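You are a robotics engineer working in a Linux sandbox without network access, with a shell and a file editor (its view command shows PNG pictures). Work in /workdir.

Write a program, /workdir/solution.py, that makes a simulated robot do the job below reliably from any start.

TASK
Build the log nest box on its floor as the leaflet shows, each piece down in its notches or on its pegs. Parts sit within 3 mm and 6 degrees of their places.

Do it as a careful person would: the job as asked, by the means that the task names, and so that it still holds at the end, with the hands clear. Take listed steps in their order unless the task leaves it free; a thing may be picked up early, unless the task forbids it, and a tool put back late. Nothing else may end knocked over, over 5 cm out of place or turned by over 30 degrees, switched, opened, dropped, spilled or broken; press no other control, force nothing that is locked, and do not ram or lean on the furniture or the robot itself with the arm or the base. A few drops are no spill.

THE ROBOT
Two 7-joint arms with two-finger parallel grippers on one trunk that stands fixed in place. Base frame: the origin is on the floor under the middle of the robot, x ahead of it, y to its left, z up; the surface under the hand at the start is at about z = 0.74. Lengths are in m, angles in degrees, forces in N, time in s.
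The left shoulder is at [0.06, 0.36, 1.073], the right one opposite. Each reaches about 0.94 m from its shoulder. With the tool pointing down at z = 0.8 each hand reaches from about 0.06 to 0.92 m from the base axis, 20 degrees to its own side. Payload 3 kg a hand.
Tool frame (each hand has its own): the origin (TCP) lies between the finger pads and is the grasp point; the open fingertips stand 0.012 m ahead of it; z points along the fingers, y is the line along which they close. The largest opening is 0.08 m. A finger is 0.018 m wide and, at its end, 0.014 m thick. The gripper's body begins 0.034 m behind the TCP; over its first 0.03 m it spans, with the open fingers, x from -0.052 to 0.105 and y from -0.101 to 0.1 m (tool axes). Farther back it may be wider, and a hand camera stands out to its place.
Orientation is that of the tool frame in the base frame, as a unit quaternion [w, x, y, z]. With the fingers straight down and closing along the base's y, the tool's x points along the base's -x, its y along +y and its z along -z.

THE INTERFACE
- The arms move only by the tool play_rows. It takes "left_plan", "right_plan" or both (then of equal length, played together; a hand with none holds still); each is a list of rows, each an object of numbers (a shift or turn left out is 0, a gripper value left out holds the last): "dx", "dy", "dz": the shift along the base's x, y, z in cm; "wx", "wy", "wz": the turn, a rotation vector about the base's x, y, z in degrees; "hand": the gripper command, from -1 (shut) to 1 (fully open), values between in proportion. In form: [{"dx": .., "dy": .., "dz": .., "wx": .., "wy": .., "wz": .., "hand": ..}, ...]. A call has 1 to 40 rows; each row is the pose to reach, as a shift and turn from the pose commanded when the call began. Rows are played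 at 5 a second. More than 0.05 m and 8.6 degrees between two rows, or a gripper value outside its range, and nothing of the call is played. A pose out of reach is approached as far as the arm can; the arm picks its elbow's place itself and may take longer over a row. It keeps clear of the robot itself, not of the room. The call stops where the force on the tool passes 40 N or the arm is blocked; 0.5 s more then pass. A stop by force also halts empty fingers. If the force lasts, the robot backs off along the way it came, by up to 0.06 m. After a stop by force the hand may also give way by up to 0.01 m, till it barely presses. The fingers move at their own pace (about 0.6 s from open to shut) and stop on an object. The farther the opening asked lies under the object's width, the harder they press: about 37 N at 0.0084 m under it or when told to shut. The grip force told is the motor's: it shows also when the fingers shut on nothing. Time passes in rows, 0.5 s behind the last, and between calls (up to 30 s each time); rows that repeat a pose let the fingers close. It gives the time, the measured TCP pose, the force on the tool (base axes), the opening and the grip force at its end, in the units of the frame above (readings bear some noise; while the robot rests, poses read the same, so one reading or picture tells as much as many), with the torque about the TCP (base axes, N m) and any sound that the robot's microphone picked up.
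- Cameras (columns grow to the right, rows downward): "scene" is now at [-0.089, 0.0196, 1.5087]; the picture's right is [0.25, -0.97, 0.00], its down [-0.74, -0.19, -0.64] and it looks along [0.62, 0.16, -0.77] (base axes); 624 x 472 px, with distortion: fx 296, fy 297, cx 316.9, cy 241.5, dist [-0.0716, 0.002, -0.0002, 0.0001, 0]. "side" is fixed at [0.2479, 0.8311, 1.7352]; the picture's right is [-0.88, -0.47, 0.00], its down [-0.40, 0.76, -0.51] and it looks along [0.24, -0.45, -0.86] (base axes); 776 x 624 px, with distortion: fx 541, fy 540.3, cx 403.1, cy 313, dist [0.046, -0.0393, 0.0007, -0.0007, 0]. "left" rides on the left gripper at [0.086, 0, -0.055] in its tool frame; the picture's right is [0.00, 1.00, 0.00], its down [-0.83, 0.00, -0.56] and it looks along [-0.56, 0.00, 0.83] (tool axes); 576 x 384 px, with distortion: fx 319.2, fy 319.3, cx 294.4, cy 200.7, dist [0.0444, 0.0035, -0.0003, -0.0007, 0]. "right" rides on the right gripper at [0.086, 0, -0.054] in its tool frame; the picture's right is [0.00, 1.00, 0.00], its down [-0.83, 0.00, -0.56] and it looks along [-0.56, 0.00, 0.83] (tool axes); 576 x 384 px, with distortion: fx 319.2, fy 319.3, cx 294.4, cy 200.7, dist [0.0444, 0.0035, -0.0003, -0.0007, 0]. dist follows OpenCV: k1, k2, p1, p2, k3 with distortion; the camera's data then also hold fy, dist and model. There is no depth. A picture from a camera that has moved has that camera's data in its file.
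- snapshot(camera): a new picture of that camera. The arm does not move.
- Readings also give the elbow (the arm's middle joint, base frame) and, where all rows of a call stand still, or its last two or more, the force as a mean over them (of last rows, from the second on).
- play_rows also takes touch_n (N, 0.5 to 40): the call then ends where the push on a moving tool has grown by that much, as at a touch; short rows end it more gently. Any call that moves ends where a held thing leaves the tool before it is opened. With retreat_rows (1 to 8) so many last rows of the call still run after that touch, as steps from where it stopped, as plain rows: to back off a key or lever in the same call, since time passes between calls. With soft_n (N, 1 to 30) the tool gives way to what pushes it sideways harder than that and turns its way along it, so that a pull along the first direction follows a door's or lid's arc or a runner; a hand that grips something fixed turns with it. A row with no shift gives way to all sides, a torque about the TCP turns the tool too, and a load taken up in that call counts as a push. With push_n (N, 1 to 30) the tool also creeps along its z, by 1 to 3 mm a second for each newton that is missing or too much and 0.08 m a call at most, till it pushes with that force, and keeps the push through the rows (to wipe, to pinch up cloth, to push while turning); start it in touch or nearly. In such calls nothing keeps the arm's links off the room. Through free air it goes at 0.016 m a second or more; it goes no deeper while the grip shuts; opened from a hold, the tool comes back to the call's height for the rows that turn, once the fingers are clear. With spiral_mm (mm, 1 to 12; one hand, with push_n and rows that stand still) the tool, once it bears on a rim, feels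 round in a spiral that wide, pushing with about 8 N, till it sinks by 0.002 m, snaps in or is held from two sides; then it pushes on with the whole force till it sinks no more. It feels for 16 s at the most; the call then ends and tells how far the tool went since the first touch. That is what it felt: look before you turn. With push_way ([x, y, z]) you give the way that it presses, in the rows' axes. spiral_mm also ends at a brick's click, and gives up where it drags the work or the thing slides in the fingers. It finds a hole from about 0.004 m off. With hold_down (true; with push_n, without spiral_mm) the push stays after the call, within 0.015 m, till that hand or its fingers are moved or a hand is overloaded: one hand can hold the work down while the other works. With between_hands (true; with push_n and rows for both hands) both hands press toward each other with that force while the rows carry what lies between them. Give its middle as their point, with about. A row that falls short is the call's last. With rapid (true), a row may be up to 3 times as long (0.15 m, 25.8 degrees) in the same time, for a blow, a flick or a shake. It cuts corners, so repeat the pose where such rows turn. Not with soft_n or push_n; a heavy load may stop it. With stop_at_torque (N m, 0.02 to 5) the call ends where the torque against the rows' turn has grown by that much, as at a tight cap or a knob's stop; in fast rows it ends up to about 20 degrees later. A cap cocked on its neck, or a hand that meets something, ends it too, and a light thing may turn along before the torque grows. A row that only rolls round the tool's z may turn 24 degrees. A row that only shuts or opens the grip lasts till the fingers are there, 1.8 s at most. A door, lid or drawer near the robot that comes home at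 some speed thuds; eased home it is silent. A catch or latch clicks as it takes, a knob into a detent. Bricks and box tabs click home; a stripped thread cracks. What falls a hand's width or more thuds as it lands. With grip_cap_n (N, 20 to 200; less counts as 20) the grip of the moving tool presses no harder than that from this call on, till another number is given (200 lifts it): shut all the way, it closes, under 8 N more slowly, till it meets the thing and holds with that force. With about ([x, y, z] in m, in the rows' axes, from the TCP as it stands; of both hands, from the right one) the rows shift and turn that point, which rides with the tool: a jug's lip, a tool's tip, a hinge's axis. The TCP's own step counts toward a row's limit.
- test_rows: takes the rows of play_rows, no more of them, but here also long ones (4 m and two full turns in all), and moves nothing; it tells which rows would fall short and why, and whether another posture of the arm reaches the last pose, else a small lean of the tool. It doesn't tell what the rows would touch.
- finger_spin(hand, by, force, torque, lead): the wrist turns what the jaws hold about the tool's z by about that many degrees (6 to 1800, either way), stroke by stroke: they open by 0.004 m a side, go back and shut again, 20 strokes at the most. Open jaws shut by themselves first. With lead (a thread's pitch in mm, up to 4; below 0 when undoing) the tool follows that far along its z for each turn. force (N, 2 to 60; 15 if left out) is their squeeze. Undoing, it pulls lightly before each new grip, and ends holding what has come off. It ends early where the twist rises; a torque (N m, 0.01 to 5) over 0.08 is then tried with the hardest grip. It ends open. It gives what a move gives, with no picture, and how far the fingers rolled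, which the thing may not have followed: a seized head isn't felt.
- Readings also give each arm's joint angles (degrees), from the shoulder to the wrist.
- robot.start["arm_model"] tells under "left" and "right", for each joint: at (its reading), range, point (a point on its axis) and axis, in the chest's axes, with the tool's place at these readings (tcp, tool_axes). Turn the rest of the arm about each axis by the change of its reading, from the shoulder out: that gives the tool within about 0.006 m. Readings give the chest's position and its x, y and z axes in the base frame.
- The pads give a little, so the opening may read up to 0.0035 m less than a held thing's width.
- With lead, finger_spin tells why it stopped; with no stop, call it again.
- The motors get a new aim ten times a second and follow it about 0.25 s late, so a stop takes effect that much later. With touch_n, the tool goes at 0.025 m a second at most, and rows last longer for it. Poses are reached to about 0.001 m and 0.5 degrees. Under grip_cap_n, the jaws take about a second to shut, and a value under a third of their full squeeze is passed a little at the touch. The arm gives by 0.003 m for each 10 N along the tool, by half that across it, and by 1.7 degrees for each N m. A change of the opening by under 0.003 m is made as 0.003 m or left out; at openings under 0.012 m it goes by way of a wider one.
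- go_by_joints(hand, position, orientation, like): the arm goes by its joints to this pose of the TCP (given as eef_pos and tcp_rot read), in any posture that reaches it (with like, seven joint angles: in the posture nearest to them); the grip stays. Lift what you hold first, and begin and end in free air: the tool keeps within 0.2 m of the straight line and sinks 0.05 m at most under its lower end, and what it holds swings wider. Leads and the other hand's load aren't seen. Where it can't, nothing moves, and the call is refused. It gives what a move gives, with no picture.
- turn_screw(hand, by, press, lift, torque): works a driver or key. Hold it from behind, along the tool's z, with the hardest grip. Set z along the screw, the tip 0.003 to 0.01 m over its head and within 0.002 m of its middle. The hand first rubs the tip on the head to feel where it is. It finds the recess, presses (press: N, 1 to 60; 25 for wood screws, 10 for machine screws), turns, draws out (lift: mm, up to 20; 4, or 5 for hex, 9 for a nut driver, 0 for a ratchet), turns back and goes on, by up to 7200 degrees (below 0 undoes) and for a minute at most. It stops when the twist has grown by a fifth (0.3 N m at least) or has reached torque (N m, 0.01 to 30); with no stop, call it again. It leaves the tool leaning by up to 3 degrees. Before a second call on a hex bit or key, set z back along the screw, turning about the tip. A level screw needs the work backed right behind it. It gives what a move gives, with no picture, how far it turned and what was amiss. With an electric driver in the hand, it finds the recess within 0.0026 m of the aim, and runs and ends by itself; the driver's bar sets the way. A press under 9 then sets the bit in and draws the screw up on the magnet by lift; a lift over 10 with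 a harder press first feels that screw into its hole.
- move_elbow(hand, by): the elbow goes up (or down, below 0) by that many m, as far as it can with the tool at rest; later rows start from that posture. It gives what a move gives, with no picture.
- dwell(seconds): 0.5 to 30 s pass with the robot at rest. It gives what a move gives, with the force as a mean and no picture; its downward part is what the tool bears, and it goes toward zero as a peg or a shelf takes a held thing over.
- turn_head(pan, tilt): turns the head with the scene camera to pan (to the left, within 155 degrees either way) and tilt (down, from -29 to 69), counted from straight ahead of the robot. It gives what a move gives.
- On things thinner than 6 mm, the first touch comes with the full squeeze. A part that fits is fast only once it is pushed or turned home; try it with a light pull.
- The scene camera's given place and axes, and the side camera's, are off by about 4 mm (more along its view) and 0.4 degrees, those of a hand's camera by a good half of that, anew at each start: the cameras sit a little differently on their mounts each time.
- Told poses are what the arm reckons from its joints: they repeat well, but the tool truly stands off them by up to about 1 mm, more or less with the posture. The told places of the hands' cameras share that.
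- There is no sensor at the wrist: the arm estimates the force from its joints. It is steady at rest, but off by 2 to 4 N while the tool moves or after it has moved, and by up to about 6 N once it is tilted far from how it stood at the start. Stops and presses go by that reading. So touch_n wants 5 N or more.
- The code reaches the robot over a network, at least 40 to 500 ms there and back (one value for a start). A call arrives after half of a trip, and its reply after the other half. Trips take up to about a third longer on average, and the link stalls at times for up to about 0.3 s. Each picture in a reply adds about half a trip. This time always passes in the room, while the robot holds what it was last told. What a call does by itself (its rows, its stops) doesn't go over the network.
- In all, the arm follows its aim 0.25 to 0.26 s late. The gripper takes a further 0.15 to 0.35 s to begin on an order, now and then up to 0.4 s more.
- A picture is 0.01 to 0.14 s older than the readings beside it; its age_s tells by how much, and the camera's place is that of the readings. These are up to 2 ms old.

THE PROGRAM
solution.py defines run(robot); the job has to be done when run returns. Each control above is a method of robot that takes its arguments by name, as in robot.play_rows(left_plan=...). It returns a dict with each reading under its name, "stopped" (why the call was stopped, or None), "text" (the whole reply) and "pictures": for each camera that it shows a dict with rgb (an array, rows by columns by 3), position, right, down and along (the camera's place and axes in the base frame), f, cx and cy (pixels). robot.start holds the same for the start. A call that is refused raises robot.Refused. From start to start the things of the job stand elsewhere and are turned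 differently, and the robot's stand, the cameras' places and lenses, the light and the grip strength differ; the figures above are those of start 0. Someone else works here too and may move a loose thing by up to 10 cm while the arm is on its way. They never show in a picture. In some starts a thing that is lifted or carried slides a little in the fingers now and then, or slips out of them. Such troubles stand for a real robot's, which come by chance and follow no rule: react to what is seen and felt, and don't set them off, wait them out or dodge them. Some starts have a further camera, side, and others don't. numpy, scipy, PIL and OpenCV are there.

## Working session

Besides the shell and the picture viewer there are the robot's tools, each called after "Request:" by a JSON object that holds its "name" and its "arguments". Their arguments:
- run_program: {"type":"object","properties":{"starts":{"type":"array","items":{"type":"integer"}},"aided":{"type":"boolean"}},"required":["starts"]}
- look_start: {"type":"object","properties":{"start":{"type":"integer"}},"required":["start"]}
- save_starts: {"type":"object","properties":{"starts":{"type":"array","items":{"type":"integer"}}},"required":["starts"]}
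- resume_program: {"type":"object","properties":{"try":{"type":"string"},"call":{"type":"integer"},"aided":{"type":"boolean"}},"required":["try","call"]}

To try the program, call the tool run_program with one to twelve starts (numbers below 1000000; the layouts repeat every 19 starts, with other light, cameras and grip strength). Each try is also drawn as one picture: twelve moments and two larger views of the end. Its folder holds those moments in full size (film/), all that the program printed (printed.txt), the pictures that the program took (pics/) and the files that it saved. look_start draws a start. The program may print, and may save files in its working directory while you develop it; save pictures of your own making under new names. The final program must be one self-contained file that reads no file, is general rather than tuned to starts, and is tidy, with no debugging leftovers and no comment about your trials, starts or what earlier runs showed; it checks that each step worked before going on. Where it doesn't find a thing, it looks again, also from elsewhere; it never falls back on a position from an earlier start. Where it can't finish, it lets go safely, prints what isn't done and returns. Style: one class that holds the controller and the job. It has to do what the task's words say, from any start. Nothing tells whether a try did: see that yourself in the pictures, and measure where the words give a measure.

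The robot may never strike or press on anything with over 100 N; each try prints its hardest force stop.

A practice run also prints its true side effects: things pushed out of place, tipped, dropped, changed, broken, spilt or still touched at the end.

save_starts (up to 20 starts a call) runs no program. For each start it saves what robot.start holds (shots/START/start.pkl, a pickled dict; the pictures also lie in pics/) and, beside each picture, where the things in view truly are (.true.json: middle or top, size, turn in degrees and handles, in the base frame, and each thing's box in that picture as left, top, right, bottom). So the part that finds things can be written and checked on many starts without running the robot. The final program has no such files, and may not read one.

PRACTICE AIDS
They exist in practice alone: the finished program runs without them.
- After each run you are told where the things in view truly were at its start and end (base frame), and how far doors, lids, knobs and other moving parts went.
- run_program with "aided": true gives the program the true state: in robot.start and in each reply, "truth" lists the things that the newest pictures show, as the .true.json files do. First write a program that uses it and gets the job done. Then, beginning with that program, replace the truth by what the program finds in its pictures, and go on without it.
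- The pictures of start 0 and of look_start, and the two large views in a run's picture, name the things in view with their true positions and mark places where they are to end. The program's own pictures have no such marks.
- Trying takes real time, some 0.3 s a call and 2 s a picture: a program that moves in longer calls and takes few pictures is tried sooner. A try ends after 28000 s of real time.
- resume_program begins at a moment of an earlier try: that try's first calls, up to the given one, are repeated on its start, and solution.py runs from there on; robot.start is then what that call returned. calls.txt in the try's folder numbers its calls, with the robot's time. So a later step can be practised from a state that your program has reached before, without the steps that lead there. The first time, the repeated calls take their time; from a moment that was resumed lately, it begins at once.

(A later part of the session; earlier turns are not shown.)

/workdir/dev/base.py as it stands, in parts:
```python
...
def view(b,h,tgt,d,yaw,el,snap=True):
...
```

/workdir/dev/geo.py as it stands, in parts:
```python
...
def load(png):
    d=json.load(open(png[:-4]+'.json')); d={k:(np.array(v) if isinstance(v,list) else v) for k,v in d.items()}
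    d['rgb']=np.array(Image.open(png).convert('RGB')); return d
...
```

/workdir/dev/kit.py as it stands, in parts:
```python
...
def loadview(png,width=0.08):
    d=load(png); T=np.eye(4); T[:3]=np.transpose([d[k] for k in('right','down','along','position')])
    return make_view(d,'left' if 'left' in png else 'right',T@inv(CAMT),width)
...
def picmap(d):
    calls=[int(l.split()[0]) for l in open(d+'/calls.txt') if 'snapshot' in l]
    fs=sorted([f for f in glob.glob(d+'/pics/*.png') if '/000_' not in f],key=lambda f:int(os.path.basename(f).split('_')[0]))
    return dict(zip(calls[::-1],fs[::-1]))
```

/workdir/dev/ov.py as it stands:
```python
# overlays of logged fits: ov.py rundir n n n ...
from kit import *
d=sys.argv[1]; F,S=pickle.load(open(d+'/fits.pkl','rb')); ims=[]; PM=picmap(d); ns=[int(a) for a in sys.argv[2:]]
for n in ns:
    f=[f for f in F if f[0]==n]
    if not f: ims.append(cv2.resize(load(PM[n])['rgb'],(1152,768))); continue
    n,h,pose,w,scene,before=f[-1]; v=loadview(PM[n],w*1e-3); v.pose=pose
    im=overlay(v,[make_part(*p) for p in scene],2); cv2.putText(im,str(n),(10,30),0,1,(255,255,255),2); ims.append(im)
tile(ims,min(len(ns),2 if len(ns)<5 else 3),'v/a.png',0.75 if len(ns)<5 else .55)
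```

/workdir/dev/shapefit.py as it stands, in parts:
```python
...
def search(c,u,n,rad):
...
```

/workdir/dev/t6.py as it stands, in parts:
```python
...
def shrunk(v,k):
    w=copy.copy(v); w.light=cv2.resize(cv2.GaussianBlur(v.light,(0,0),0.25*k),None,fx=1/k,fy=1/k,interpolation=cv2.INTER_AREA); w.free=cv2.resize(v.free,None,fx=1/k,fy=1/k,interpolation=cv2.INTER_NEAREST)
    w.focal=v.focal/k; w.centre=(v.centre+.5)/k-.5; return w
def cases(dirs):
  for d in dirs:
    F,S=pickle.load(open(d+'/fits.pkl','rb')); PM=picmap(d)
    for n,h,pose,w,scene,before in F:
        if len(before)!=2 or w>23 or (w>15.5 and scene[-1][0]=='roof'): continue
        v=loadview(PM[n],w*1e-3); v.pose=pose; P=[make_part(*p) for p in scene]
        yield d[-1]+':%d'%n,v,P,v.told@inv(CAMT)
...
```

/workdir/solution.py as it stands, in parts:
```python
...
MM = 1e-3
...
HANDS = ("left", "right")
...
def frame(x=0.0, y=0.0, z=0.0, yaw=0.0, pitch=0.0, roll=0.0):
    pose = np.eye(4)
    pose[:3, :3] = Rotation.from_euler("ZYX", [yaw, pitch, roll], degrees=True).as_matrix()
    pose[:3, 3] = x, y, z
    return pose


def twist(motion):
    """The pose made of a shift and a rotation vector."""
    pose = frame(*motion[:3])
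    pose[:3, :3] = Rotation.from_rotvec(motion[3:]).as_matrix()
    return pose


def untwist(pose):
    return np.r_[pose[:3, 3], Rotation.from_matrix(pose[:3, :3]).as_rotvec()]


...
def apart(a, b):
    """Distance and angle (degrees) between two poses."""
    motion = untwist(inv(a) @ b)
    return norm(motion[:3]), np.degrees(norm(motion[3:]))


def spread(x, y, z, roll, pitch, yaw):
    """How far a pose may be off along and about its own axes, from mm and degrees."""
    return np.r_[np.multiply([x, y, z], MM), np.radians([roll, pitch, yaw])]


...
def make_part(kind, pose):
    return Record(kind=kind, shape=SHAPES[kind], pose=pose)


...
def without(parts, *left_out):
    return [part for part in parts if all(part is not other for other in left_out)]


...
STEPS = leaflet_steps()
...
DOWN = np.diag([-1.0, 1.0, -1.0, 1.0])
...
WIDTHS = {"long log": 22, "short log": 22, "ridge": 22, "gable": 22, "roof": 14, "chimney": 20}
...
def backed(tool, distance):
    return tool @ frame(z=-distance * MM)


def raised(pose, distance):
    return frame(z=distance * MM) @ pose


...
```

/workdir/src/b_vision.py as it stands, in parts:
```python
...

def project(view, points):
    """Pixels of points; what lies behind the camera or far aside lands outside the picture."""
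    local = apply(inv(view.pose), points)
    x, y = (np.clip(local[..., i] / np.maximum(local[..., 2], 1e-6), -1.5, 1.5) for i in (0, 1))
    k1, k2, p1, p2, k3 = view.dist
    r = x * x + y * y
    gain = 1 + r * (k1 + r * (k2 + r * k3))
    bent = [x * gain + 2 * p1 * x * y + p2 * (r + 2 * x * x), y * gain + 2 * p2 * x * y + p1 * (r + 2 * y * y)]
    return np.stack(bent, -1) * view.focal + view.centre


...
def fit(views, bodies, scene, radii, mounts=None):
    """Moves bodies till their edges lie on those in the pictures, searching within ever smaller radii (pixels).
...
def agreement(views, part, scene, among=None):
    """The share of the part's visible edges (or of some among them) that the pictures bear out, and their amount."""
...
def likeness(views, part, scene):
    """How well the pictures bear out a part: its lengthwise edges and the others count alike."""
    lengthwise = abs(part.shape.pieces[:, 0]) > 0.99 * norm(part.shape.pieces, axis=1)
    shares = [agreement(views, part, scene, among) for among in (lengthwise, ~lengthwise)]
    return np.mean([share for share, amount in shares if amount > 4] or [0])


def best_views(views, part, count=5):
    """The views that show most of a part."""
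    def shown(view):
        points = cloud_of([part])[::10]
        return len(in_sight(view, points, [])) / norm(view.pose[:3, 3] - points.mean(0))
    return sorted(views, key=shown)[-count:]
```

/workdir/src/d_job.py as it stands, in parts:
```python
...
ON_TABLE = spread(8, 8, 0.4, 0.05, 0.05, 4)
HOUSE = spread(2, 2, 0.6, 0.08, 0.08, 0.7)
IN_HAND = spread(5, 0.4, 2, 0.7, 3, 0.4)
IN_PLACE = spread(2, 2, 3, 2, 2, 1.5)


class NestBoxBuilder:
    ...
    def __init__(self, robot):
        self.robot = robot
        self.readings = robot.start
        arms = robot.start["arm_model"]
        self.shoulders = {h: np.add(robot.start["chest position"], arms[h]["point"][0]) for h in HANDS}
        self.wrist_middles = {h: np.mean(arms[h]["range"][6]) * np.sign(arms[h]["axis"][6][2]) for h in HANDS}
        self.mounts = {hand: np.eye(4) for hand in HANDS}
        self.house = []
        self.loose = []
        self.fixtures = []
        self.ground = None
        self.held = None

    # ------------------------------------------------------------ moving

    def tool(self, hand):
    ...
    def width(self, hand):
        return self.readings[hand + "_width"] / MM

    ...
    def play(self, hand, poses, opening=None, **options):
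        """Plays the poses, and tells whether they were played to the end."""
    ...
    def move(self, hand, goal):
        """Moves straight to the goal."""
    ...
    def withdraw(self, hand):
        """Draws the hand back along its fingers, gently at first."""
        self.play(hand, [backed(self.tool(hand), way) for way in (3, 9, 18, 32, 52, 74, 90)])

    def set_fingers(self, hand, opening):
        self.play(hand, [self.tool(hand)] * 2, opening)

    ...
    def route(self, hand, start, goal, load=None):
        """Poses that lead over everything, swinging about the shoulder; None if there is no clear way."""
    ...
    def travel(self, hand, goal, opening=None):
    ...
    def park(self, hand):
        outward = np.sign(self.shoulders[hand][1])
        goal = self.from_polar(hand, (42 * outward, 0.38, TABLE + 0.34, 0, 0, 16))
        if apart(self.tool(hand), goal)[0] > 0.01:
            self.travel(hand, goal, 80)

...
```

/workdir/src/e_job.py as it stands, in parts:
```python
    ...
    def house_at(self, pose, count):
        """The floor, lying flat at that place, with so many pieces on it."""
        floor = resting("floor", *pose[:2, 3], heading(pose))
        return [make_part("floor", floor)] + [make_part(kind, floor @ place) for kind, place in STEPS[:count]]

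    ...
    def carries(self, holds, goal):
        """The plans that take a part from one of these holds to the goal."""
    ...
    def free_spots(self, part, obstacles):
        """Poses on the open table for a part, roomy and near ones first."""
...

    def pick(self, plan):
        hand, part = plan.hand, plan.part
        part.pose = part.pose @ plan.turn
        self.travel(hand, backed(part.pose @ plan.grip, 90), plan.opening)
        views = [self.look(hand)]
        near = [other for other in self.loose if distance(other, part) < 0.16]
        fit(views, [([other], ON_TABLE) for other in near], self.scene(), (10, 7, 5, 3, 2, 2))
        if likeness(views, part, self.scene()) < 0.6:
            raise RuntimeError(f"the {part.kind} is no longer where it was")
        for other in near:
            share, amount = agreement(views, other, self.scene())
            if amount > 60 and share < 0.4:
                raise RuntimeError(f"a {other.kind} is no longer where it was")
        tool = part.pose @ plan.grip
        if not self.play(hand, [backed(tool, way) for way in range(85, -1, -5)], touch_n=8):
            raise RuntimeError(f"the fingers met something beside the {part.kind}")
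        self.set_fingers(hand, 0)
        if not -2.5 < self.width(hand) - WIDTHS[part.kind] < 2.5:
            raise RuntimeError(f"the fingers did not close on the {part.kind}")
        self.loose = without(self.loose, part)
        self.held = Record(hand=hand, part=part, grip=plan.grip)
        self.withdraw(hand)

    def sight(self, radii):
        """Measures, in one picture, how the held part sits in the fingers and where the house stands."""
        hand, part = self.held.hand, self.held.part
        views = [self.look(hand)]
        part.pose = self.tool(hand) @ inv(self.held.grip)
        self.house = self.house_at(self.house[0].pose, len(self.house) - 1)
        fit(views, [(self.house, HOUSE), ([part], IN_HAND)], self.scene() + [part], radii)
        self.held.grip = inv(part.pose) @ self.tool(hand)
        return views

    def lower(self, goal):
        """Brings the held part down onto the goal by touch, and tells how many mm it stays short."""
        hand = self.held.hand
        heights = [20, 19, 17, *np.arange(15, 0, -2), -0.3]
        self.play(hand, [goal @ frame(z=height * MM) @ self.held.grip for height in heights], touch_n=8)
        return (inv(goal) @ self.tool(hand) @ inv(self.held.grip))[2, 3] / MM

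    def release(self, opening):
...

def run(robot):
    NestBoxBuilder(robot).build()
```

```bash
cd /workdir && python - <<'E'
import re
p='src/b_vision.py'; s=open(p).read()
s=s.replace('''def project(view, points):''','''def shrunk(view):
    """The view at half its size, for things so near that their edges are soft."""
    light = cv2.resize(cv2.GaussianBlur(view.light, (0, 0), 0.5), None, fx=0.5, fy=0.5, interpolation=cv2.INTER_AREA)
    return Record(**{**vars(view), "light": light, "free": view.free[::2, ::2],
                     "focal": view.focal / 2, "centre": view.centre / 2 - 0.25})


def project(view, points):''',1)
s=s.replace('''def best_views(''','''def search(views, part, scene, wide, narrow, tries):
    """Fits a part from its expected pose and from others strewn widely about it, and keeps the likeliest fit."""
    expected, coarse, fits = part.pose, [shrunk(view) for view in views], []
    for k, offset in enumerate(np.random.default_rng(0).normal(size=(tries, 6)) * wide):
        part.pose = expected @ twist(offset * (k > 0))
        if k > 0:
            fit(coarse, [([part], wide)], scene, (8, 6, 4, 3))
        fit(views, [([part], narrow)], scene, (5, 3, 2, 2))
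        fits.append((likeness(views, part, scene) - 0.03 * norm(untwist(inv(expected) @ part.pose) / wide), part.pose))
    score, part.pose = max(fits, key=lambda pair: pair[0])
    return score


def best_views(''',1)
open(p,'w').write(s)

p='src/d_job.py'; s=open(p).read()
s=s.replace('''IN_HAND = spread(5, 0.4, 2, 0.7, 3, 0.4)
''','''IN_HAND = spread(5, 0.4, 2, 0.7, 3, 0.4)
SLIDE = spread(8, 0.4, 4, 0.5, 6, 0.4)
''')
s=s.replace('''        self.held = None

    # ---''','''        self.held = None
        self.reaching = None

    # ---''',1)
s=s.replace('''        self.play(hand, [backed(self.tool(hand), way) for way in (3, 9, 18, 32, 52, 74, 90)])
''','''        self.play(hand, [backed(self.tool(hand), way) for way in (3, 9, 18, 32, 52, 74, 90)])
        self.reaching = None
''',1)
open(p,'w').write(s)

p='src/e_job.py'; s=open(p).read()
a=s.index('    def pick(self, plan):'); b=s.index('def run(robot):')
s=s[:a]+'''    def pick(self, plan):
        hand, part = plan.hand, plan.part
        part.pose = part.pose @ plan.turn
        self.travel(hand, backed(part.pose @ plan.grip, 90), plan.opening)
        views = [self.look(hand)]
        fit(views, [([part], ON_TABLE)], self.scene(), (10, 7, 5, 3, 2, 2))
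        if likeness(views, part, self.scene()) < 0.6:
            raise RuntimeError(f"the {part.kind} is no longer where it was")
        for other in without(self.loose, part):
            share, amount = agreement([shrunk(views[0])], other, self.scene())
            if amount > 30 and share < 0.35:
                raise RuntimeError(f"a {other.kind} is no longer where it was")
        tool, self.reaching = part.pose @ plan.grip, plan
        if not self.play(hand, [backed(tool, way) for way in range(85, -1, -5)], touch_n=8):
            raise RuntimeError(f"the fingers met something beside the {part.kind}")
        self.set_fingers(hand, 0)
        if not -2.5 < self.width(hand) - WIDTHS[part.kind] < 2.5:
            raise RuntimeError(f"the fingers did not close on the {part.kind}")
        self.loose = without(self.loose, part)
        self.held = plan
        self.withdraw(hand)

    def sight(self):
        """Measures, in one picture, how the held part sits in the fingers and where the house stands."""
        hand, part = self.held.hand, self.held.part
        views = [self.look(hand)]
        part.pose = self.tool(hand) @ inv(self.held.grip)
        if part.kind == "chimney":
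            fit(views, [([part], IN_HAND)], [], (16, 10, 6, 4, 3, 2))
        else:
            search([shrunk(views[0])], part, [], SLIDE, IN_HAND, 24)
        self.house = self.house_at(self.house[0].pose, len(self.house) - 1)
        fit(views, [(self.house, HOUSE)], self.scene() + [part], (8, 5, 3, 2, 2))
        self.held.grip = inv(part.pose) @ self.tool(hand)
        return views

    def house_stands(self, views):
        """Whether the pictures bear out the house."""
        scene = self.scene() + ([self.held.part] if self.held else [])
        shares, amounts = np.transpose([agreement(views, piece, scene) for piece in self.house])
        return shares @ amounts >= 0.35 * (amounts.sum() - 20)

    def lower(self, goal, start=20):
        """Brings the held part down onto the goal by touch, and tells how many mm it stays short."""
        hand = self.held.hand
        heights = [*range(start, 20, -5), 20, 19, 17, *range(15, 0, -2), -0.3]
        self.reaching = self.held
        self.play(hand, [goal @ frame(z=height * MM) @ self.held.grip for height in heights], touch_n=8)
        return (inv(goal) @ self.tool(hand) @ inv(self.held.grip))[2, 3] / MM

    def release(self, opening):
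        """Lets go and draws the hand back."""
        hand, self.held = self.held.hand, None
        self.set_fingers(hand, opening)
        self.withdraw(hand)

    def set_down(self, plan):
        hand, part = plan.hand, plan.part
        self.travel(hand, raised(plan.goal, 70) @ self.held.grip)
        self.sight()
        self.move(hand, raised(plan.goal, 45) @ self.held.grip)
        self.lower(plan.goal, 40)
        self.release(plan.release)
        part.pose = plan.goal
        self.loose.append(part)
        views = [self.look(hand)]
        fit(views, [([part], ON_TABLE)], self.scene(), (12, 8, 5, 3, 2, 2))
        if likeness(views, part, self.scene()) < 0.6:
            raise RuntimeError(f"the {part.kind} does not lie where it was put")

    def build_in(self, plan):
        hand, part = plan.hand, plan.part
        place = inv(self.house[0].pose) @ plan.goal

        def over(height):
            return self.house[0].pose @ place @ frame(z=height * MM) @ self.held.grip

        self.travel(hand, over(70))
        if not self.house_stands(self.sight()):
            raise RuntimeError("the house is no longer as it was")
        for _ in range(3):
            self.move(hand, over(22))
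            self.sight()
            if self.lower(self.house[0].pose @ place) < 3:
                break
        else:
            raise RuntimeError(f"the {part.kind} does not go down")
        self.release(plan.release)
        views = [self.look(hand)]
        part.pose = self.house[0].pose @ place
        fit(views, [(self.house, HOUSE), ([part], IN_PLACE)], self.scene() + [part], (10, 7, 5, 3, 2, 2))
        off, angle = apart(part.pose, self.house[0].pose @ place)
        if off > 6 * MM or angle > 6 or likeness(views, part, self.scene()) < 0.5:
            raise RuntimeError(f"the {part.kind} does not sit in its place")
        self.house = self.house_at(self.house[0].pose, len(self.house))

    def clear_hands(self):
        """Draws back a hand that is down among the parts, and puts what is still held on the table."""
        if self.reaching:
            if not self.held:
                self.set_fingers(self.reaching.hand, self.reaching.opening)
            self.withdraw(self.reaching.hand)
        if self.held:
            hand, part = self.held.hand, self.held.part
            part.pose = self.tool(hand) @ inv(self.held.grip)
            for spot in self.free_spots(part, self.scene()):
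                for plan in self.carries([self.held], spot):
                    if plan.cost < self.held.cost + 4 and self.route(hand, self.tool(hand), raised(plan.goal, 70) @ plan.grip, plan):
                        return self.set_down(plan)

    # ------------------------------------------------------------ the job

    def build(self):
        troubles, sure = 0, False
        while len(self.house) <= len(STEPS) and troubles < 4:
            try:
                if not sure:
                    self.clear_hands()
                    self.survey()
                    sure = True
                plan, builds = self.plan_next()
                self.pick(plan)
                if builds:
                    self.build_in(plan)
                    troubles = 0
                else:
                    self.set_down(plan)
            except (RuntimeError, self.robot.Refused) as trouble:
                print(f"Step {len(self.house)}: {trouble}.")
                troubles, sure = troubles + 1, False
        self.clear_hands()
        for hand in HANDS:
            self.park(hand)


'''+s[b:]
open(p,'w').write(s)
E
cat > src/z_dev.py <<'E'


# ======== development hook (not part of the final program)
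def run(robot):
    import pickle, time, traceback, os
    from collections import Counter
    LOG = open('log.txt', 'w'); FITS = []; N = [0]; T = [0.0]; STATES = []; TRUTH = {}; TOOLS = {}
    def log(*a):
        print('[%d %.0fs]' % (N[0], T[0]), *a, file=LOG, flush=True)
    class Proxy:
        start = robot.start
        Refused = robot.Refused
        def __getattr__(s, name):
            def call(**k):
                N[0] += 1
                o = getattr(robot, name)(**k)
                T[0] = o.get('time', T[0])
                if name == 'test_rows':
                    if any('fall short' in q for q in o): log('TEST', o['text'][:300])
                elif name != 'snapshot':
                    h = 'left' if 'left_plan' in k or k.get('hand') == 'left' else 'right'
                    TOOLS[N[0]] = (h, o[h + '_eef_pos'], o[h + '_tcp_rot'], o[h + '_width'], o[h + '_force'])
                    if o['stopped'] or 'sound' in o['text'].lower() or 'heard' in o['text'].lower(): log('STOP', h, o['stopped'], o[h + '_eef_pos'], o[h + '_force'], o[h + '_width'], {q: v for q, v in o.items() if 'sound' in q or 'hear' in q})
                    if o[h + '_elbow'][2] < 1.05: log('low elbow', h, o[h + '_elbow'])
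                elif 'truth' in o: TRUTH[N[0]] = o['truth']
                return o
            return call
    g = globals()
    def tw(T): return np.array2string(untwist(T) * [1e3, 1e3, 1e3, 57.3, 57.3, 57.3], precision=1, suppress_small=True, max_line_width=200)
    def state(s): return {k: ([(p.kind, p.pose.copy()) for p in v] if k in ('house', 'loose', 'fixtures') else np.packbits(v > 0) if k == 'ground' else dict(v)) for k, v in vars(s).items() if k in ('house', 'loose', 'fixtures', 'ground', 'mounts') and v is not None}
    def dump(): pickle.dump((FITS, STATES, TRUTH, TOOLS), open('fits.pkl', 'wb'))
    real_fit = fit
    def my_fit(views, bodies, scene, radii, mounts=None):
        before = [b[0][0].pose.copy() for b in bodies]
        real_fit(views, bodies, scene, radii, mounts)
        if mounts: log('mounts', *(tw(m) for m in mounts.values()))
        if len(views) == 1 and views[0].light.shape[0] > 300:
            FITS.append((views[0].n, views[0].hand, views[0].pose, views[0].width, [(p.kind, p.pose.copy()) for p in (scene + [q for b in bodies for q in b[0] if all(q is not r for r in scene)])], before))
            for (parts, sp), b in zip(bodies, before):
                sa = np.array([agreement(views, p, scene) for p in parts])
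                log('   fit', parts[0].kind, tw(inv(b) @ parts[0].pose), 'like %.2f' % likeness(views, parts[0], scene), 'agr %.2f amt %d' % (sa[:, 0] @ sa[:, 1] / (sa[:, 1].sum() + 1e-6), sa[:, 1].sum()))
    g['fit'] = my_fit
    real_search = search
    def my_search(views, part, *a):
        b = part.pose.copy(); r = real_search(views, part, *a); log('   search', part.kind, tw(inv(b) @ part.pose), 'score %.2f' % r); return r
    g['search'] = my_search
    class Dev(NestBoxBuilder):
        def look(s, hand):
            v = super().look(hand); v.n = N[0]; v.width = s.width(hand); return v
        def survey(s):
            n = N[0]
            try: super().survey()
            finally:
                log('survey from', n, 'house', len(s.house) - 1, dict(Counter(p.kind for p in s.loose)), np.sort([getattr(p, 'likeness', 1) for p in s.loose])[:4].round(2))
        def plan_next(s):
            if DEV_SURVEYS and len(s.house) in DEV_SURVEYS and s.forced:
                DEV_SURVEYS.remove(len(s.house)); s.survey()
            STATES.append((N[0], state(s))); dump()
            t = time.process_time(); plan, b = super().plan_next()
            log('== step', len(s.house), 'build' if b else 'ASIDE', plan.hand, plan.part.kind, plan.part.pose[:2, 3].round(3), 'cost %.1f open %d' % (plan.cost, plan.opening), 'grip', tw(plan.grip @ DOWN), '%.0fs' % (time.process_time() - t))
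            return plan, b
        def lower(s, goal, *a):
            h = s.held.hand; f0 = np.array(s.readings[h + '_force']); r = super().lower(goal, *a)
            log('   lower short %.2f' % r, 'dF', (s.readings[h + '_force'] - f0).round(1), 'w', s.readings[h + '_width'], 'err', tw(inv(goal) @ s.tool(h) @ inv(s.held.grip))); return r
    job = Dev(Proxy()); t0 = time.time()
    job.forced = int(abs(robot.start['left_eef_pos'][0]) * 1e4) % 2
    import builtins
    g['print'] = lambda *a, **k: builtins.print(*a, **k) if k else (log('PRINT', *a), builtins.print('[%d]' % N[0], *a))
    try: job.build()
    except Exception: log(traceback.format_exc()); builtins.print(traceback.format_exc()[-300:])
    dump()
    builtins.print('built', len(job.house) - 1, 'real %.0f' % (time.time() - t0))


DEV_SURVEYS = [4, 13, 17, 20]
E
sed -i 's/F,S=pickle.load(open(d+.\/fits.pkl.,.rb.))/F,S,*_=pickle.load(open(d+"\/fits.pkl","rb"))/' dev/ov.py dev/t6.py
cat src/?_*.py > solution.py && python -c "import ast;ast.parse(open('solution.py').read())" && cat > /tmp/q.py <<'E'
import sys; sys.path.insert(0,'dev')
from t6 import *
rng=np.random.default_rng(1); t0=time.time(); bad=0; N=0
for name,v,P,tool in cases(['runs/009_start0','runs/009_start1']):
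    part=P[-1]; true=part.pose.copy(); o=[]
    if part.kind=='chimney': continue
    for k in range(4):
        off=frame(rng.normal()*6e-3,0,rng.normal()*2e-3,pitch=rng.normal()*4) if k else np.eye(4)
        part.pose=tool@off@inv(tool)@true
        sc=search([shrunk(v)],part,[],SLIDE,IN_HAND,24); e=untwist(inv(true)@part.pose)[[0,2,4]]*[1e3,1e3,57.3]; N+=1
        if (abs(e)>[1.5,2.5,2]).any(): print(name,part.kind,k,(untwist(off)[[0,2,4]]*[1e3,1e3,57.3]).round(1),e.round(1),round(sc,2))
print(N,(time.time()-t0)/N)
# neighbours' agreement in pre-grasp views
L=[]
for d in ('runs/009_start0','runs/009_start1'):
    F,S=pickle.load(open(d+'/fits.pkl','rb')); PM=picmap(d)
    for n,h,pose,w,scene,before in F:
        v=loadview(PM[n],w*1e-3); v.pose=pose; P=[make_part(*p) for p in scene]; v=shrunk(v)
        if w>23:
            for p in P:
                if p.pose[2,3]<.76 and p.kind not in('leaflet','floor'):
                    a=agreement([v],p,P)
                    if a[1]>30: L.append((round(a[0],2),int(a[1]),d[-1],n,p.kind))
print(len(L),sorted(L)[:12])
E
python /tmp/q.py
```

```text
Traceback (most recent call last):
  File "/tmp/q.py", line 10, in <module>
    sc=search([shrunk(v)],part,[],SLIDE,IN_HAND,24); e=untwist(inv(true)@part.pose)[[0,2,4]]*[1e3,1e3,57.3]; N+=1
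               ~~~~~~^^^
TypeError: shrunk() missing 1 required positional argument: 'k'
```

```bash
cd /workdir && sed -i 's/from t6 import \*/from kit import *; from t6 import cases/' /tmp/q.py && python /tmp/q.py
```

```text
0:77 short log 1 [-3.1 -3.3  0.7] [-0.1 -3.6  4.9] 0.66
192 0.37287606423099834
147 [(np.float64(0.47), 140, '1', 99, 'long log'), (np.float64(0.57), 44, '0', 125, 'short log'), (np.float64(0.58), 40, '1', 68, 'short log'), (np.float64(0.59), 31, '0', 270, 'roof'), (np.float64(0.64), 54, '0', 183, 'short log'), (np.float64(0.64), 59, '0', 54, 'ridge'), (np.float64(0.66), 31, '0', 139, 'long log'), (np.float64(0.66), 39, '0', 255, 'ridge'), (np.float64(0.68), 35, '0', 154, 'long log'), (np.float64(0.68), 36, '0', 244, 'roof'), (np.float64(0.68), 62, '1', 68, 'short log'), (np.float64(0.68), 63, '0', 54, 'roof')]
```

Request:
{"name": "run_program", "arguments": {"starts": [1,2,3,4,5,6,7,8], "aided": true}}

```text
start 1: the program ran to its end; ended at 675 s after 334 calls; force stops 0; side effects: none; picture: runs/010_start1/film.png
truly, at the start (base frame, m): nest box floor middle [0.532, 0.249, 0.755], turned -4.0 degrees; long notched log middle [0.432, 0.498, 0.751], turned -94.0 degrees; long notched log middle [0.485, 0.485, 0.751], turned -90.0 degrees; short notched log middle [0.432, 0.02, 0.751], turned -85.0 degrees; short notched log middle [0.485, 0.021, 0.751], turned -85.0 degrees; long notched log middle [0.534, 0.482, 0.751], turned -87.0 degrees; long notched log middle [0.585, 0.485, 0.751], turned -90.0 degrees; short notched log middle [0.535, 0.049, 0.751], turned -89.0 degrees; short notched log middle [0.592, 0.04, 0.751], turned -91.0 degrees; long notched log middle [0.628, 0.529, 0.751], turned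 -89.0 degrees; long notched log middle [0.687, 0.453, 0.751], turned -91.0 degrees; short notched log middle [0.635, 0.035, 0.751], turned -90.0 degrees; short notched log middle [0.69, 0.004, 0.751], turned -81.0 degrees; long notched log middle [0.768, 0.474, 0.751], turned 82.0 degrees; long notched log middle [0.786, 0.631, 0.751], turned -168.0 degrees; holed gable middle [0.63, -0.245, 0.771], turned -129.0 degrees
truly, at the end (base frame, m): nest box floor middle [0.532, 0.249, 0.755], turned -4.0 degrees; long notched log middle [0.53, 0.201, 0.793], turned 176.0 degrees; long notched log middle [0.536, 0.297, 0.816], turned 176.0 degrees; short notched log middle [0.467, 0.253, 0.782], turned -94.0 degrees; short notched log middle [0.599, 0.244, 0.804], turned -94.0 degrees; long notched log middle [0.53, 0.201, 0.816], turned -4.0 degrees; long notched log middle [0.585, 0.485, 0.751], turned -90.0 degrees; short notched log middle [0.599, 0.244, 0.782], turned -94.0 degrees; short notched log middle [0.467, 0.254, 0.827], turned -94.0 degrees; long notched log middle [0.628, 0.529, 0.751], turned -89.0 degrees; long notched log middle [0.536, 0.297, 0.771], turned 176.0 degrees; short notched log middle [0.599, 0.244, 0.827], turned -94.0 degrees; short notched log middle [0.467, 0.254, 0.804], turned -94.0 degrees; long notched log middle [0.529, 0.201, 0.771], turned -4.0 degrees; long notched log middle [0.536, 0.297, 0.793], turned 176.0 degrees; holed gable middle [0.63, -0.245, 0.771], turned -129.0 degrees
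[133] Step 5: the long log left the fingers.
[291] Step 13: the left hand did not get where it should.
[305] Step 13: the left hand did not get where it should.
[319] Step 13: the left hand did not get where it should.
[333] Step 13: the left hand did not get where it should.
built 12 real 1974

start 2: the program ran to its end; ended at 533 s after 244 calls; force stops 0; side effects: nest long is still touched; picture: runs/010_start2/film.png
truly, at the start (base frame, m): nest box floor middle [0.573, 0.088, 0.755], turned -6.0 degrees; long notched log middle [0.425, 0.402, 0.751], turned -94.0 degrees; long notched log middle [0.484, 0.337, 0.751], turned -94.0 degrees; short notched log middle [0.48, -0.073, 0.751], turned -12.0 degrees; short notched log middle [0.414, 0.09, 0.751], turned 94.0 degrees; long notched log middle [0.539, 0.344, 0.751], turned -89.0 degrees; long notched log middle [0.585, 0.335, 0.751], turned -90.0 degrees; short notched log middle [0.709, -0.126, 0.751], turned -112.0 degrees; short notched log middle [0.592, -0.144, 0.751], turned -89.0 degrees; long notched log middle [0.636, 0.301, 0.751], turned -93.0 degrees; long notched log middle [0.687, 0.334, 0.751], turned -87.0 degrees; short notched log middle [0.635, -0.115, 0.751], turned -90.0 degrees; short notched log middle [0.844, -0.183, 0.751], turned 118.0 degrees; long notched log middle [0.741, 0.343, 0.751], turned -87.0 degrees; long notched log middle [0.804, 0.32, 0.751], turned -89.0 degrees; holed gable middle [0.55, -0.283, 0.771], turned -85.0 degrees
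truly, at the end (base frame, m): nest box floor middle [0.573, 0.088, 0.755], turned -6.0 degrees; long notched log middle [0.578, 0.136, 0.771], turned 174.0 degrees; long notched log middle [0.568, 0.04, 0.771], turned 174.0 degrees; short notched log middle [0.508, 0.095, 0.782], turned 84.0 degrees; short notched log middle [0.639, 0.081, 0.782], turned 84.0 degrees; long notched log middle [0.539, 0.344, 0.751], turned -89.0 degrees; long notched log middle [0.585, 0.335, 0.751], turned -90.0 degrees; short notched log middle [0.64, 0.081, 0.805], turned -96.0 degrees; short notched log middle [0.592, -0.144, 0.751], turned -89.0 degrees; long notched log middle [0.568, 0.04, 0.794], turned -6.0 degrees; long notched log middle [0.579, 0.135, 0.92], turned -6.0 degrees; short notched log middle [0.508, 0.095, 0.805], turned -96.0 degrees; short notched log middle [0.844, -0.183, 0.751], turned 118.0 degrees; long notched log middle [0.741, 0.343, 0.751], turned -87.0 degrees; long notched log middle [0.804, 0.32, 0.751], turned -89.0 degrees; holed gable middle [0.55, -0.283, 0.771], turned -85.0 degrees
[120] Step 4: the fingers did not close on the short log.
[243] Step 9: the long log does not go down.
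y", line 854, in carries
    yield Record(**{**vars(hold), "cost": hold.cost + cost}, goal=goal @ turn, release=opening)
          ~~~~~~^^^^^^^^^^^^^^^^^^^^^^^^^^^^^^^^^^^^^^^^^^^^^^^^^^^^^^^^^^^^^^^^^^^^^^^^^^^^^^^
TypeError: types.SimpleNamespace() got multiple values for keyword argument 'goal'

built 8 real 1643

start 3: the program ran to its end; ended at 977 s after 413 calls; force stops 0; side effects: none; picture: runs/010_start3/film.png
truly, at the start (base frame, m): nest box floor middle [0.585, 0.262, 0.755], turned 175.0 degrees; long notched log middle [0.414, 0.359, 0.751], turned 81.0 degrees; long notched log middle [0.473, 0.512, 0.751], turned -91.0 degrees; short notched log middle [0.421, 0.118, 0.751], turned -88.0 degrees; short notched log middle [0.479, 0.024, 0.751], turned -89.0 degrees; long notched log middle [0.517, 0.469, 0.751], turned -88.0 degrees; long notched log middle [0.584, 0.49, 0.751], turned -95.0 degrees; short notched log middle [0.531, 0.043, 0.751], turned -95.0 degrees; short notched log middle [0.585, 0.073, 0.751], turned -89.0 degrees; long notched log middle [0.639, 0.47, 0.751], turned -89.0 degrees; long notched log middle [0.685, 0.485, 0.751], turned -90.0 degrees; short notched log middle [0.663, 0.039, 0.751], turned -71.0 degrees; short notched log middle [0.798, -0.004, 0.751], turned -96.0 degrees; long notched log middle [0.759, 0.425, 0.751], turned -106.0 degrees; long notched log middle [0.62, 0.638, 0.751], turned 163.0 degrees; holed gable middle [0.451, -0.179, 0.771], turned -158.0 degrees
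truly, at the end (base frame, m): nest box floor middle [0.585, 0.262, 0.755], turned 175.0 degrees; long notched log middle [0.589, 0.31, 0.771], turned -4.0 degrees; long notched log middle [0.583, 0.215, 0.815], turned 176.0 degrees; short notched log middle [0.652, 0.257, 0.782], turned -94.0 degrees; short notched log middle [0.652, 0.258, 0.827], turned -94.0 degrees; long notched log middle [0.59, 0.31, 0.815], turned -4.0 degrees; long notched log middle [0.59, 0.31, 0.793], turned 176.0 degrees; short notched log middle [0.52, 0.267, 0.804], turned -94.0 degrees; short notched log middle [0.652, 0.258, 0.804], turned -94.0 degrees; long notched log middle [0.591, 0.31, 0.838], turned -4.0 degrees; long notched log middle [0.583, 0.215, 0.838], turned 176.0 degrees; short notched log middle [0.52, 0.267, 0.782], turned -95.0 degrees; short notched log middle [0.521, 0.268, 0.827], turned -94.0 degrees; long notched log middle [0.582, 0.214, 0.793], turned -4.0 degrees; long notched log middle [0.582, 0.214, 0.771], turned 175.0 degrees; holed gable middle [0.653, 0.257, 0.869], turned 176.0 degrees
[59] Step 2: the fingers did not close on the long log.
[125] Step 4: the short log left the fingers.
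built 20 real 3005

start 4: the program ran to its end; ended at 718 s after 328 calls; force stops 0; side effects: none; picture: runs/010_start4/film.png
truly, at the start (base frame, m): nest box floor middle [0.431, 0.179, 0.755], turned -173.0 degrees; long notched log middle [0.331, 0.463, 0.751], turned -88.0 degrees; long notched log middle [0.413, 0.445, 0.751], turned -86.0 degrees; short notched log middle [0.341, -0.038, 0.751], turned -88.0 degrees; short notched log middle [0.395, -0.045, 0.751], turned -91.0 degrees; long notched log middle [0.402, 0.306, 0.751], turned 1.0 degrees; long notched log middle [0.49, 0.451, 0.751], turned -94.0 degrees; short notched log middle [0.441, -0.03, 0.751], turned -91.0 degrees; short notched log middle [0.485, -0.015, 0.751], turned -90.0 degrees; long notched log middle [0.543, 0.429, 0.751], turned -91.0 degrees; long notched log middle [0.585, 0.435, 0.751], turned -90.0 degrees; short notched log middle [0.533, -0.024, 0.751], turned -94.0 degrees; short notched log middle [0.61, 0.02, 0.751], turned -104.0 degrees; long notched log middle [0.635, 0.435, 0.751], turned -90.0 degrees; long notched log middle [0.763, 0.546, 0.751], turned 148.0 degrees; holed gable middle [0.428, -0.264, 0.771], turned 60.0 degrees
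truly, at the end (base frame, m): nest box floor middle [0.431, 0.179, 0.755], turned -173.0 degrees; long notched log middle [0.437, 0.131, 0.815], turned 7.0 degrees; long notched log middle [0.437, 0.131, 0.793], turned -173.0 degrees; short notched log middle [0.497, 0.187, 0.782], turned -83.0 degrees; short notched log middle [0.497, 0.187, 0.804], turned -83.0 degrees; long notched log middle [0.437, 0.131, 0.771], turned 7.0 degrees; long notched log middle [0.425, 0.226, 0.793], turned -173.0 degrees; short notched log middle [0.497, 0.187, 0.827], turned -83.0 degrees; short notched log middle [0.366, 0.17, 0.827], turned -82.0 degrees; long notched log middle [0.425, 0.226, 0.838], turned -172.0 degrees; long notched log middle [0.438, 0.131, 0.838], turned -172.0 degrees; short notched log middle [0.366, 0.17, 0.804], turned -83.0 degrees; short notched log middle [0.366, 0.171, 0.782], turned -83.0 degrees; long notched log middle [0.425, 0.226, 0.815], turned -173.0 degrees; long notched log middle [0.425, 0.227, 0.771], turned -173.0 degrees; holed gable middle [0.497, 0.187, 0.869], turned -172.0 degrees
built 20 real 2269

start 5: the program ran to its end; ended at 699 s after 355 calls; force stops 0; side effects: none; picture: runs/010_start5/film.png
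truly, at the start (base frame, m): nest box floor middle [0.54, 0.119, 0.755], turned 169.0 degrees; long notched log middle [0.418, 0.331, 0.751], turned -88.0 degrees; long notched log middle [0.485, 0.335, 0.751], turned -90.0 degrees; short notched log middle [0.441, -0.156, 0.751], turned -92.0 degrees; short notched log middle [0.493, -0.118, 0.751], turned -87.0 degrees; long notched log middle [0.535, 0.335, 0.751], turned -90.0 degrees; long notched log middle [0.585, 0.335, 0.751], turned -90.0 degrees; short notched log middle [0.544, -0.124, 0.751], turned -89.0 degrees; short notched log middle [0.6, -0.129, 0.751], turned 78.0 degrees; long notched log middle [0.635, 0.335, 0.751], turned -90.0 degrees; long notched log middle [0.674, 0.434, 0.751], turned 90.0 degrees; short notched log middle [0.732, -0.076, 0.751], turned 8.0 degrees; short notched log middle [0.802, -0.214, 0.751], turned 84.0 degrees; long notched log middle [0.734, 0.328, 0.751], turned -88.0 degrees; long notched log middle [0.903, 0.352, 0.751], turned 90.0 degrees; holed gable middle [0.436, -0.328, 0.771], turned -17.0 degrees
truly, at the end (base frame, m): nest box floor middle [0.54, 0.119, 0.755], turned 169.0 degrees; long notched log middle [0.55, 0.166, 0.771], turned -11.0 degrees; long notched log middle [0.55, 0.166, 0.793], turned -11.0 degrees; short notched log middle [0.606, 0.107, 0.804], turned -101.0 degrees; short notched log middle [0.476, 0.131, 0.804], turned -101.0 degrees; long notched log middle [0.551, 0.166, 0.815], turned -11.0 degrees; long notched log middle [0.533, 0.072, 0.815], turned -11.0 degrees; short notched log middle [0.607, 0.107, 0.827], turned -101.0 degrees; short notched log middle [0.476, 0.131, 0.782], turned 79.0 degrees; long notched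 log middle [0.551, 0.166, 0.838], turned -11.0 degrees; long notched log middle [0.532, 0.072, 0.793], turned 169.0 degrees; short notched log middle [0.606, 0.106, 0.782], turned 79.0 degrees; short notched log middle [0.477, 0.131, 0.827], turned 79.0 degrees; long notched log middle [0.532, 0.072, 0.771], turned 169.0 degrees; long notched log middle [0.533, 0.072, 0.838], turned 169.0 degrees; holed gable middle [0.477, 0.131, 0.869], turned -11.0 degrees
built 20 real 2301

start 6: the program ran to its end; ended at 562 s after 282 calls; force stops 0; side effects: none; picture: runs/010_start6/film.png
truly, at the start (base frame, m): nest box floor middle [0.531, 0.176, 0.755], turned -175.0 degrees; long notched log middle [0.422, 0.382, 0.751], turned -83.0 degrees; long notched log middle [0.483, 0.389, 0.751], turned -85.0 degrees; short notched log middle [0.481, -0.032, 0.751], turned -82.0 degrees; short notched log middle [0.51, -0.327, 0.751], turned -21.0 degrees; long notched log middle [0.531, 0.4, 0.751], turned -90.0 degrees; long notched log middle [0.591, 0.395, 0.751], turned -91.0 degrees; short notched log middle [0.539, -0.042, 0.751], turned -94.0 degrees; short notched log middle [0.593, -0.055, 0.751], turned -93.0 degrees; long notched log middle [0.635, 0.385, 0.751], turned -90.0 degrees; long notched log middle [0.686, 0.364, 0.751], turned 95.0 degrees; short notched log middle [0.641, -0.026, 0.751], turned -88.0 degrees; short notched log middle [0.689, -0.063, 0.751], turned -93.0 degrees; long notched log middle [0.634, 0.536, 0.751], turned -179.0 degrees; long notched log middle [0.798, 0.391, 0.751], turned 58.0 degrees; holed gable middle [0.596, -0.171, 0.771], turned -89.0 degrees
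truly, at the end (base frame, m): nest box floor middle [0.531, 0.176, 0.755], turned -175.0 degrees; long notched log middle [0.536, 0.128, 0.771], turned 5.0 degrees; long notched log middle [0.501, 0.39, 0.751], turned -85.0 degrees; short notched log middle [0.466, 0.17, 0.782], turned -85.0 degrees; short notched log middle [0.51, -0.327, 0.751], turned -21.0 degrees; long notched log middle [0.531, 0.4, 0.751], turned -89.0 degrees; long notched log middle [0.591, 0.395, 0.751], turned -91.0 degrees; short notched log middle [0.598, 0.181, 0.782], turned -85.0 degrees; short notched log middle [0.467, 0.169, 0.805], turned -85.0 degrees; long notched log middle [0.635, 0.385, 0.751], turned -90.0 degrees; long notched log middle [0.528, 0.223, 0.794], turned 5.0 degrees; short notched log middle [0.598, 0.181, 0.805], turned -85.0 degrees; short notched log middle [0.689, -0.063, 0.751], turned -93.0 degrees; long notched log middle [0.527, 0.223, 0.771], turned -175.0 degrees; long notched log middle [0.536, 0.128, 0.794], turned 5.0 degrees; holed gable middle [0.596, -0.171, 0.771], turned -89.0 degrees
[171] Step 9: the long log left the fingers.
[207] Step 9: the fingers met something beside the long log.
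[243] Step 9: the fingers met something beside the long log.
[279] Step 9: the fingers met something beside the long log.
built 8 real 1688

start 7: the program ran to its end; ended at 1892 s after 1512 calls; force stops 0; side effects: none; picture: runs/010_start7/film.png
truly, at the start (base frame, m): nest box floor middle [0.404, 0.238, 0.755], turned 91.0 degrees; long notched log middle [0.262, 0.513, 0.751], turned -91.0 degrees; long notched log middle [0.321, 0.486, 0.751], turned -91.0 degrees; short notched log middle [0.263, 0.102, 0.751], turned 102.0 degrees; short notched log middle [0.318, 0.022, 0.751], turned -91.0 degrees; long notched log middle [0.368, 0.477, 0.751], turned -92.0 degrees; long notched log middle [0.436, 0.498, 0.751], turned -91.0 degrees; short notched log middle [0.395, -0.267, 0.751], turned 3.0 degrees; short notched log middle [0.41, 0.023, 0.751], turned -63.0 degrees; long notched log middle [0.483, 0.507, 0.751], turned -86.0 degrees; long notched log middle [0.531, 0.424, 0.751], turned -91.0 degrees; short notched log middle [0.485, 0.035, 0.751], turned -90.0 degrees; short notched log middle [0.535, 0.035, 0.751], turned -90.0 degrees; long notched log middle [0.591, 0.466, 0.751], turned -78.0 degrees; long notched log middle [0.682, 0.452, 0.751], turned 84.0 degrees; holed gable middle [0.66, -0.174, 0.771], turned -91.0 degrees
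truly, at the end (base frame, m): nest box floor middle [0.404, 0.238, 0.755], turned 91.0 degrees; long notched log middle [0.452, 0.237, 0.838], turned -89.0 degrees; long notched log middle [0.356, 0.236, 0.815], turned 91.0 degrees; short notched log middle [0.403, 0.303, 0.827], turned 1.0 degrees; short notched log middle [0.405, 0.171, 0.827], turned -179.0 degrees; long notched log middle [0.452, 0.238, 0.815], turned 91.0 degrees; long notched log middle [0.356, 0.237, 0.771], turned 91.0 degrees; short notched log middle [0.403, 0.303, 0.804], turned 1.0 degrees; short notched log middle [0.406, 0.172, 0.782], turned 1.0 degrees; long notched log middle [0.452, 0.238, 0.793], turned 91.0 degrees; long notched log middle [0.452, 0.239, 0.771], turned 91.0 degrees; short notched log middle [0.403, 0.303, 0.782], turned 1.0 degrees; short notched log middle [0.405, 0.171, 0.804], turned 1.0 degrees; long notched log middle [0.356, 0.236, 0.793], turned -89.0 degrees; long notched log middle [0.356, 0.236, 0.838], turned 91.0 degrees; holed gable middle [0.403, 0.303, 0.869], turned -89.0 degrees
[61] Step 2: the long log left the fingers.
[153] Step 6: the long log left the fingers.
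[169] Step 6: the left hand did not get where it should.
[441] Step 19: the roof left the fingers.
[857] Step 19: the roof left the fingers.
[1146] Step 19: the roof left the fingers.
[1509] Step 19: the roof left the fingers.
built 18 real 7056

start 8: the program ran to its end; ended at 530 s after 271 calls; force stops 0; side effects: none; picture: runs/010_start8/film.png
truly, at the start (base frame, m): nest box floor middle [0.597, 0.28, 0.755], turned -174.0 degrees; long notched log middle [0.425, 0.55, 0.751], turned -81.0 degrees; long notched log middle [0.497, 0.534, 0.751], turned -90.0 degrees; short notched log middle [0.425, 0.168, 0.751], turned 79.0 degrees; short notched log middle [0.531, 0.073, 0.751], turned -77.0 degrees; long notched log middle [0.535, 0.535, 0.751], turned -90.0 degrees; long notched log middle [0.629, 0.495, 0.751], turned -88.0 degrees; short notched log middle [0.715, -0.157, 0.751], turned -29.0 degrees; short notched log middle [0.592, 0.076, 0.751], turned -90.0 degrees; long notched log middle [0.754, 0.706, 0.751], turned 84.0 degrees; long notched log middle [0.696, 0.55, 0.751], turned -85.0 degrees; short notched log middle [0.637, 0.066, 0.751], turned -88.0 degrees; short notched log middle [0.707, 0.088, 0.751], turned -83.0 degrees; long notched log middle [0.606, 0.705, 0.751], turned -9.0 degrees; long notched log middle [0.877, 0.628, 0.751], turned 98.0 degrees; holed gable middle [0.531, -0.073, 0.771], turned -61.0 degrees
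truly, at the end (base frame, m): nest box floor middle [0.597, 0.28, 0.755], turned -174.0 degrees; long notched log middle [0.603, 0.233, 0.794], turned -174.0 degrees; long notched log middle [0.493, 0.534, 0.751], turned -90.0 degrees; short notched log middle [0.532, 0.274, 0.782], turned 96.0 degrees; short notched log middle [0.532, 0.274, 0.805], turned -84.0 degrees; long notched log middle [0.535, 0.535, 0.751], turned -90.0 degrees; long notched log middle [0.602, 0.233, 0.771], turned -174.0 degrees; short notched log middle [0.715, -0.157, 0.751], turned -29.0 degrees; short notched log middle [0.592, 0.076, 0.751], turned -90.0 degrees; long notched log middle [0.593, 0.329, 0.794], turned 6.0 degrees; long notched log middle [0.592, 0.328, 0.771], turned -174.0 degrees; short notched log middle [0.664, 0.288, 0.805], turned -84.0 degrees; short notched log middle [0.663, 0.288, 0.782], turned -84.0 degrees; long notched log middle [0.613, 0.299, 0.827], turned 10.0 degrees; long notched log middle [0.877, 0.628, 0.751], turned 98.0 degrees; holed gable middle [0.531, -0.073, 0.771], turned -61.0 degrees
[59] Step 2: the fingers did not close on the long log.
[206] Step 9: the long log does not go down.
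[241] Step 9: the fingers met something beside the long log.
[256] Step 9: the left hand did not get where it should.
[270] Step 9: the left hand did not get where it should.
built 8 real 1610
```

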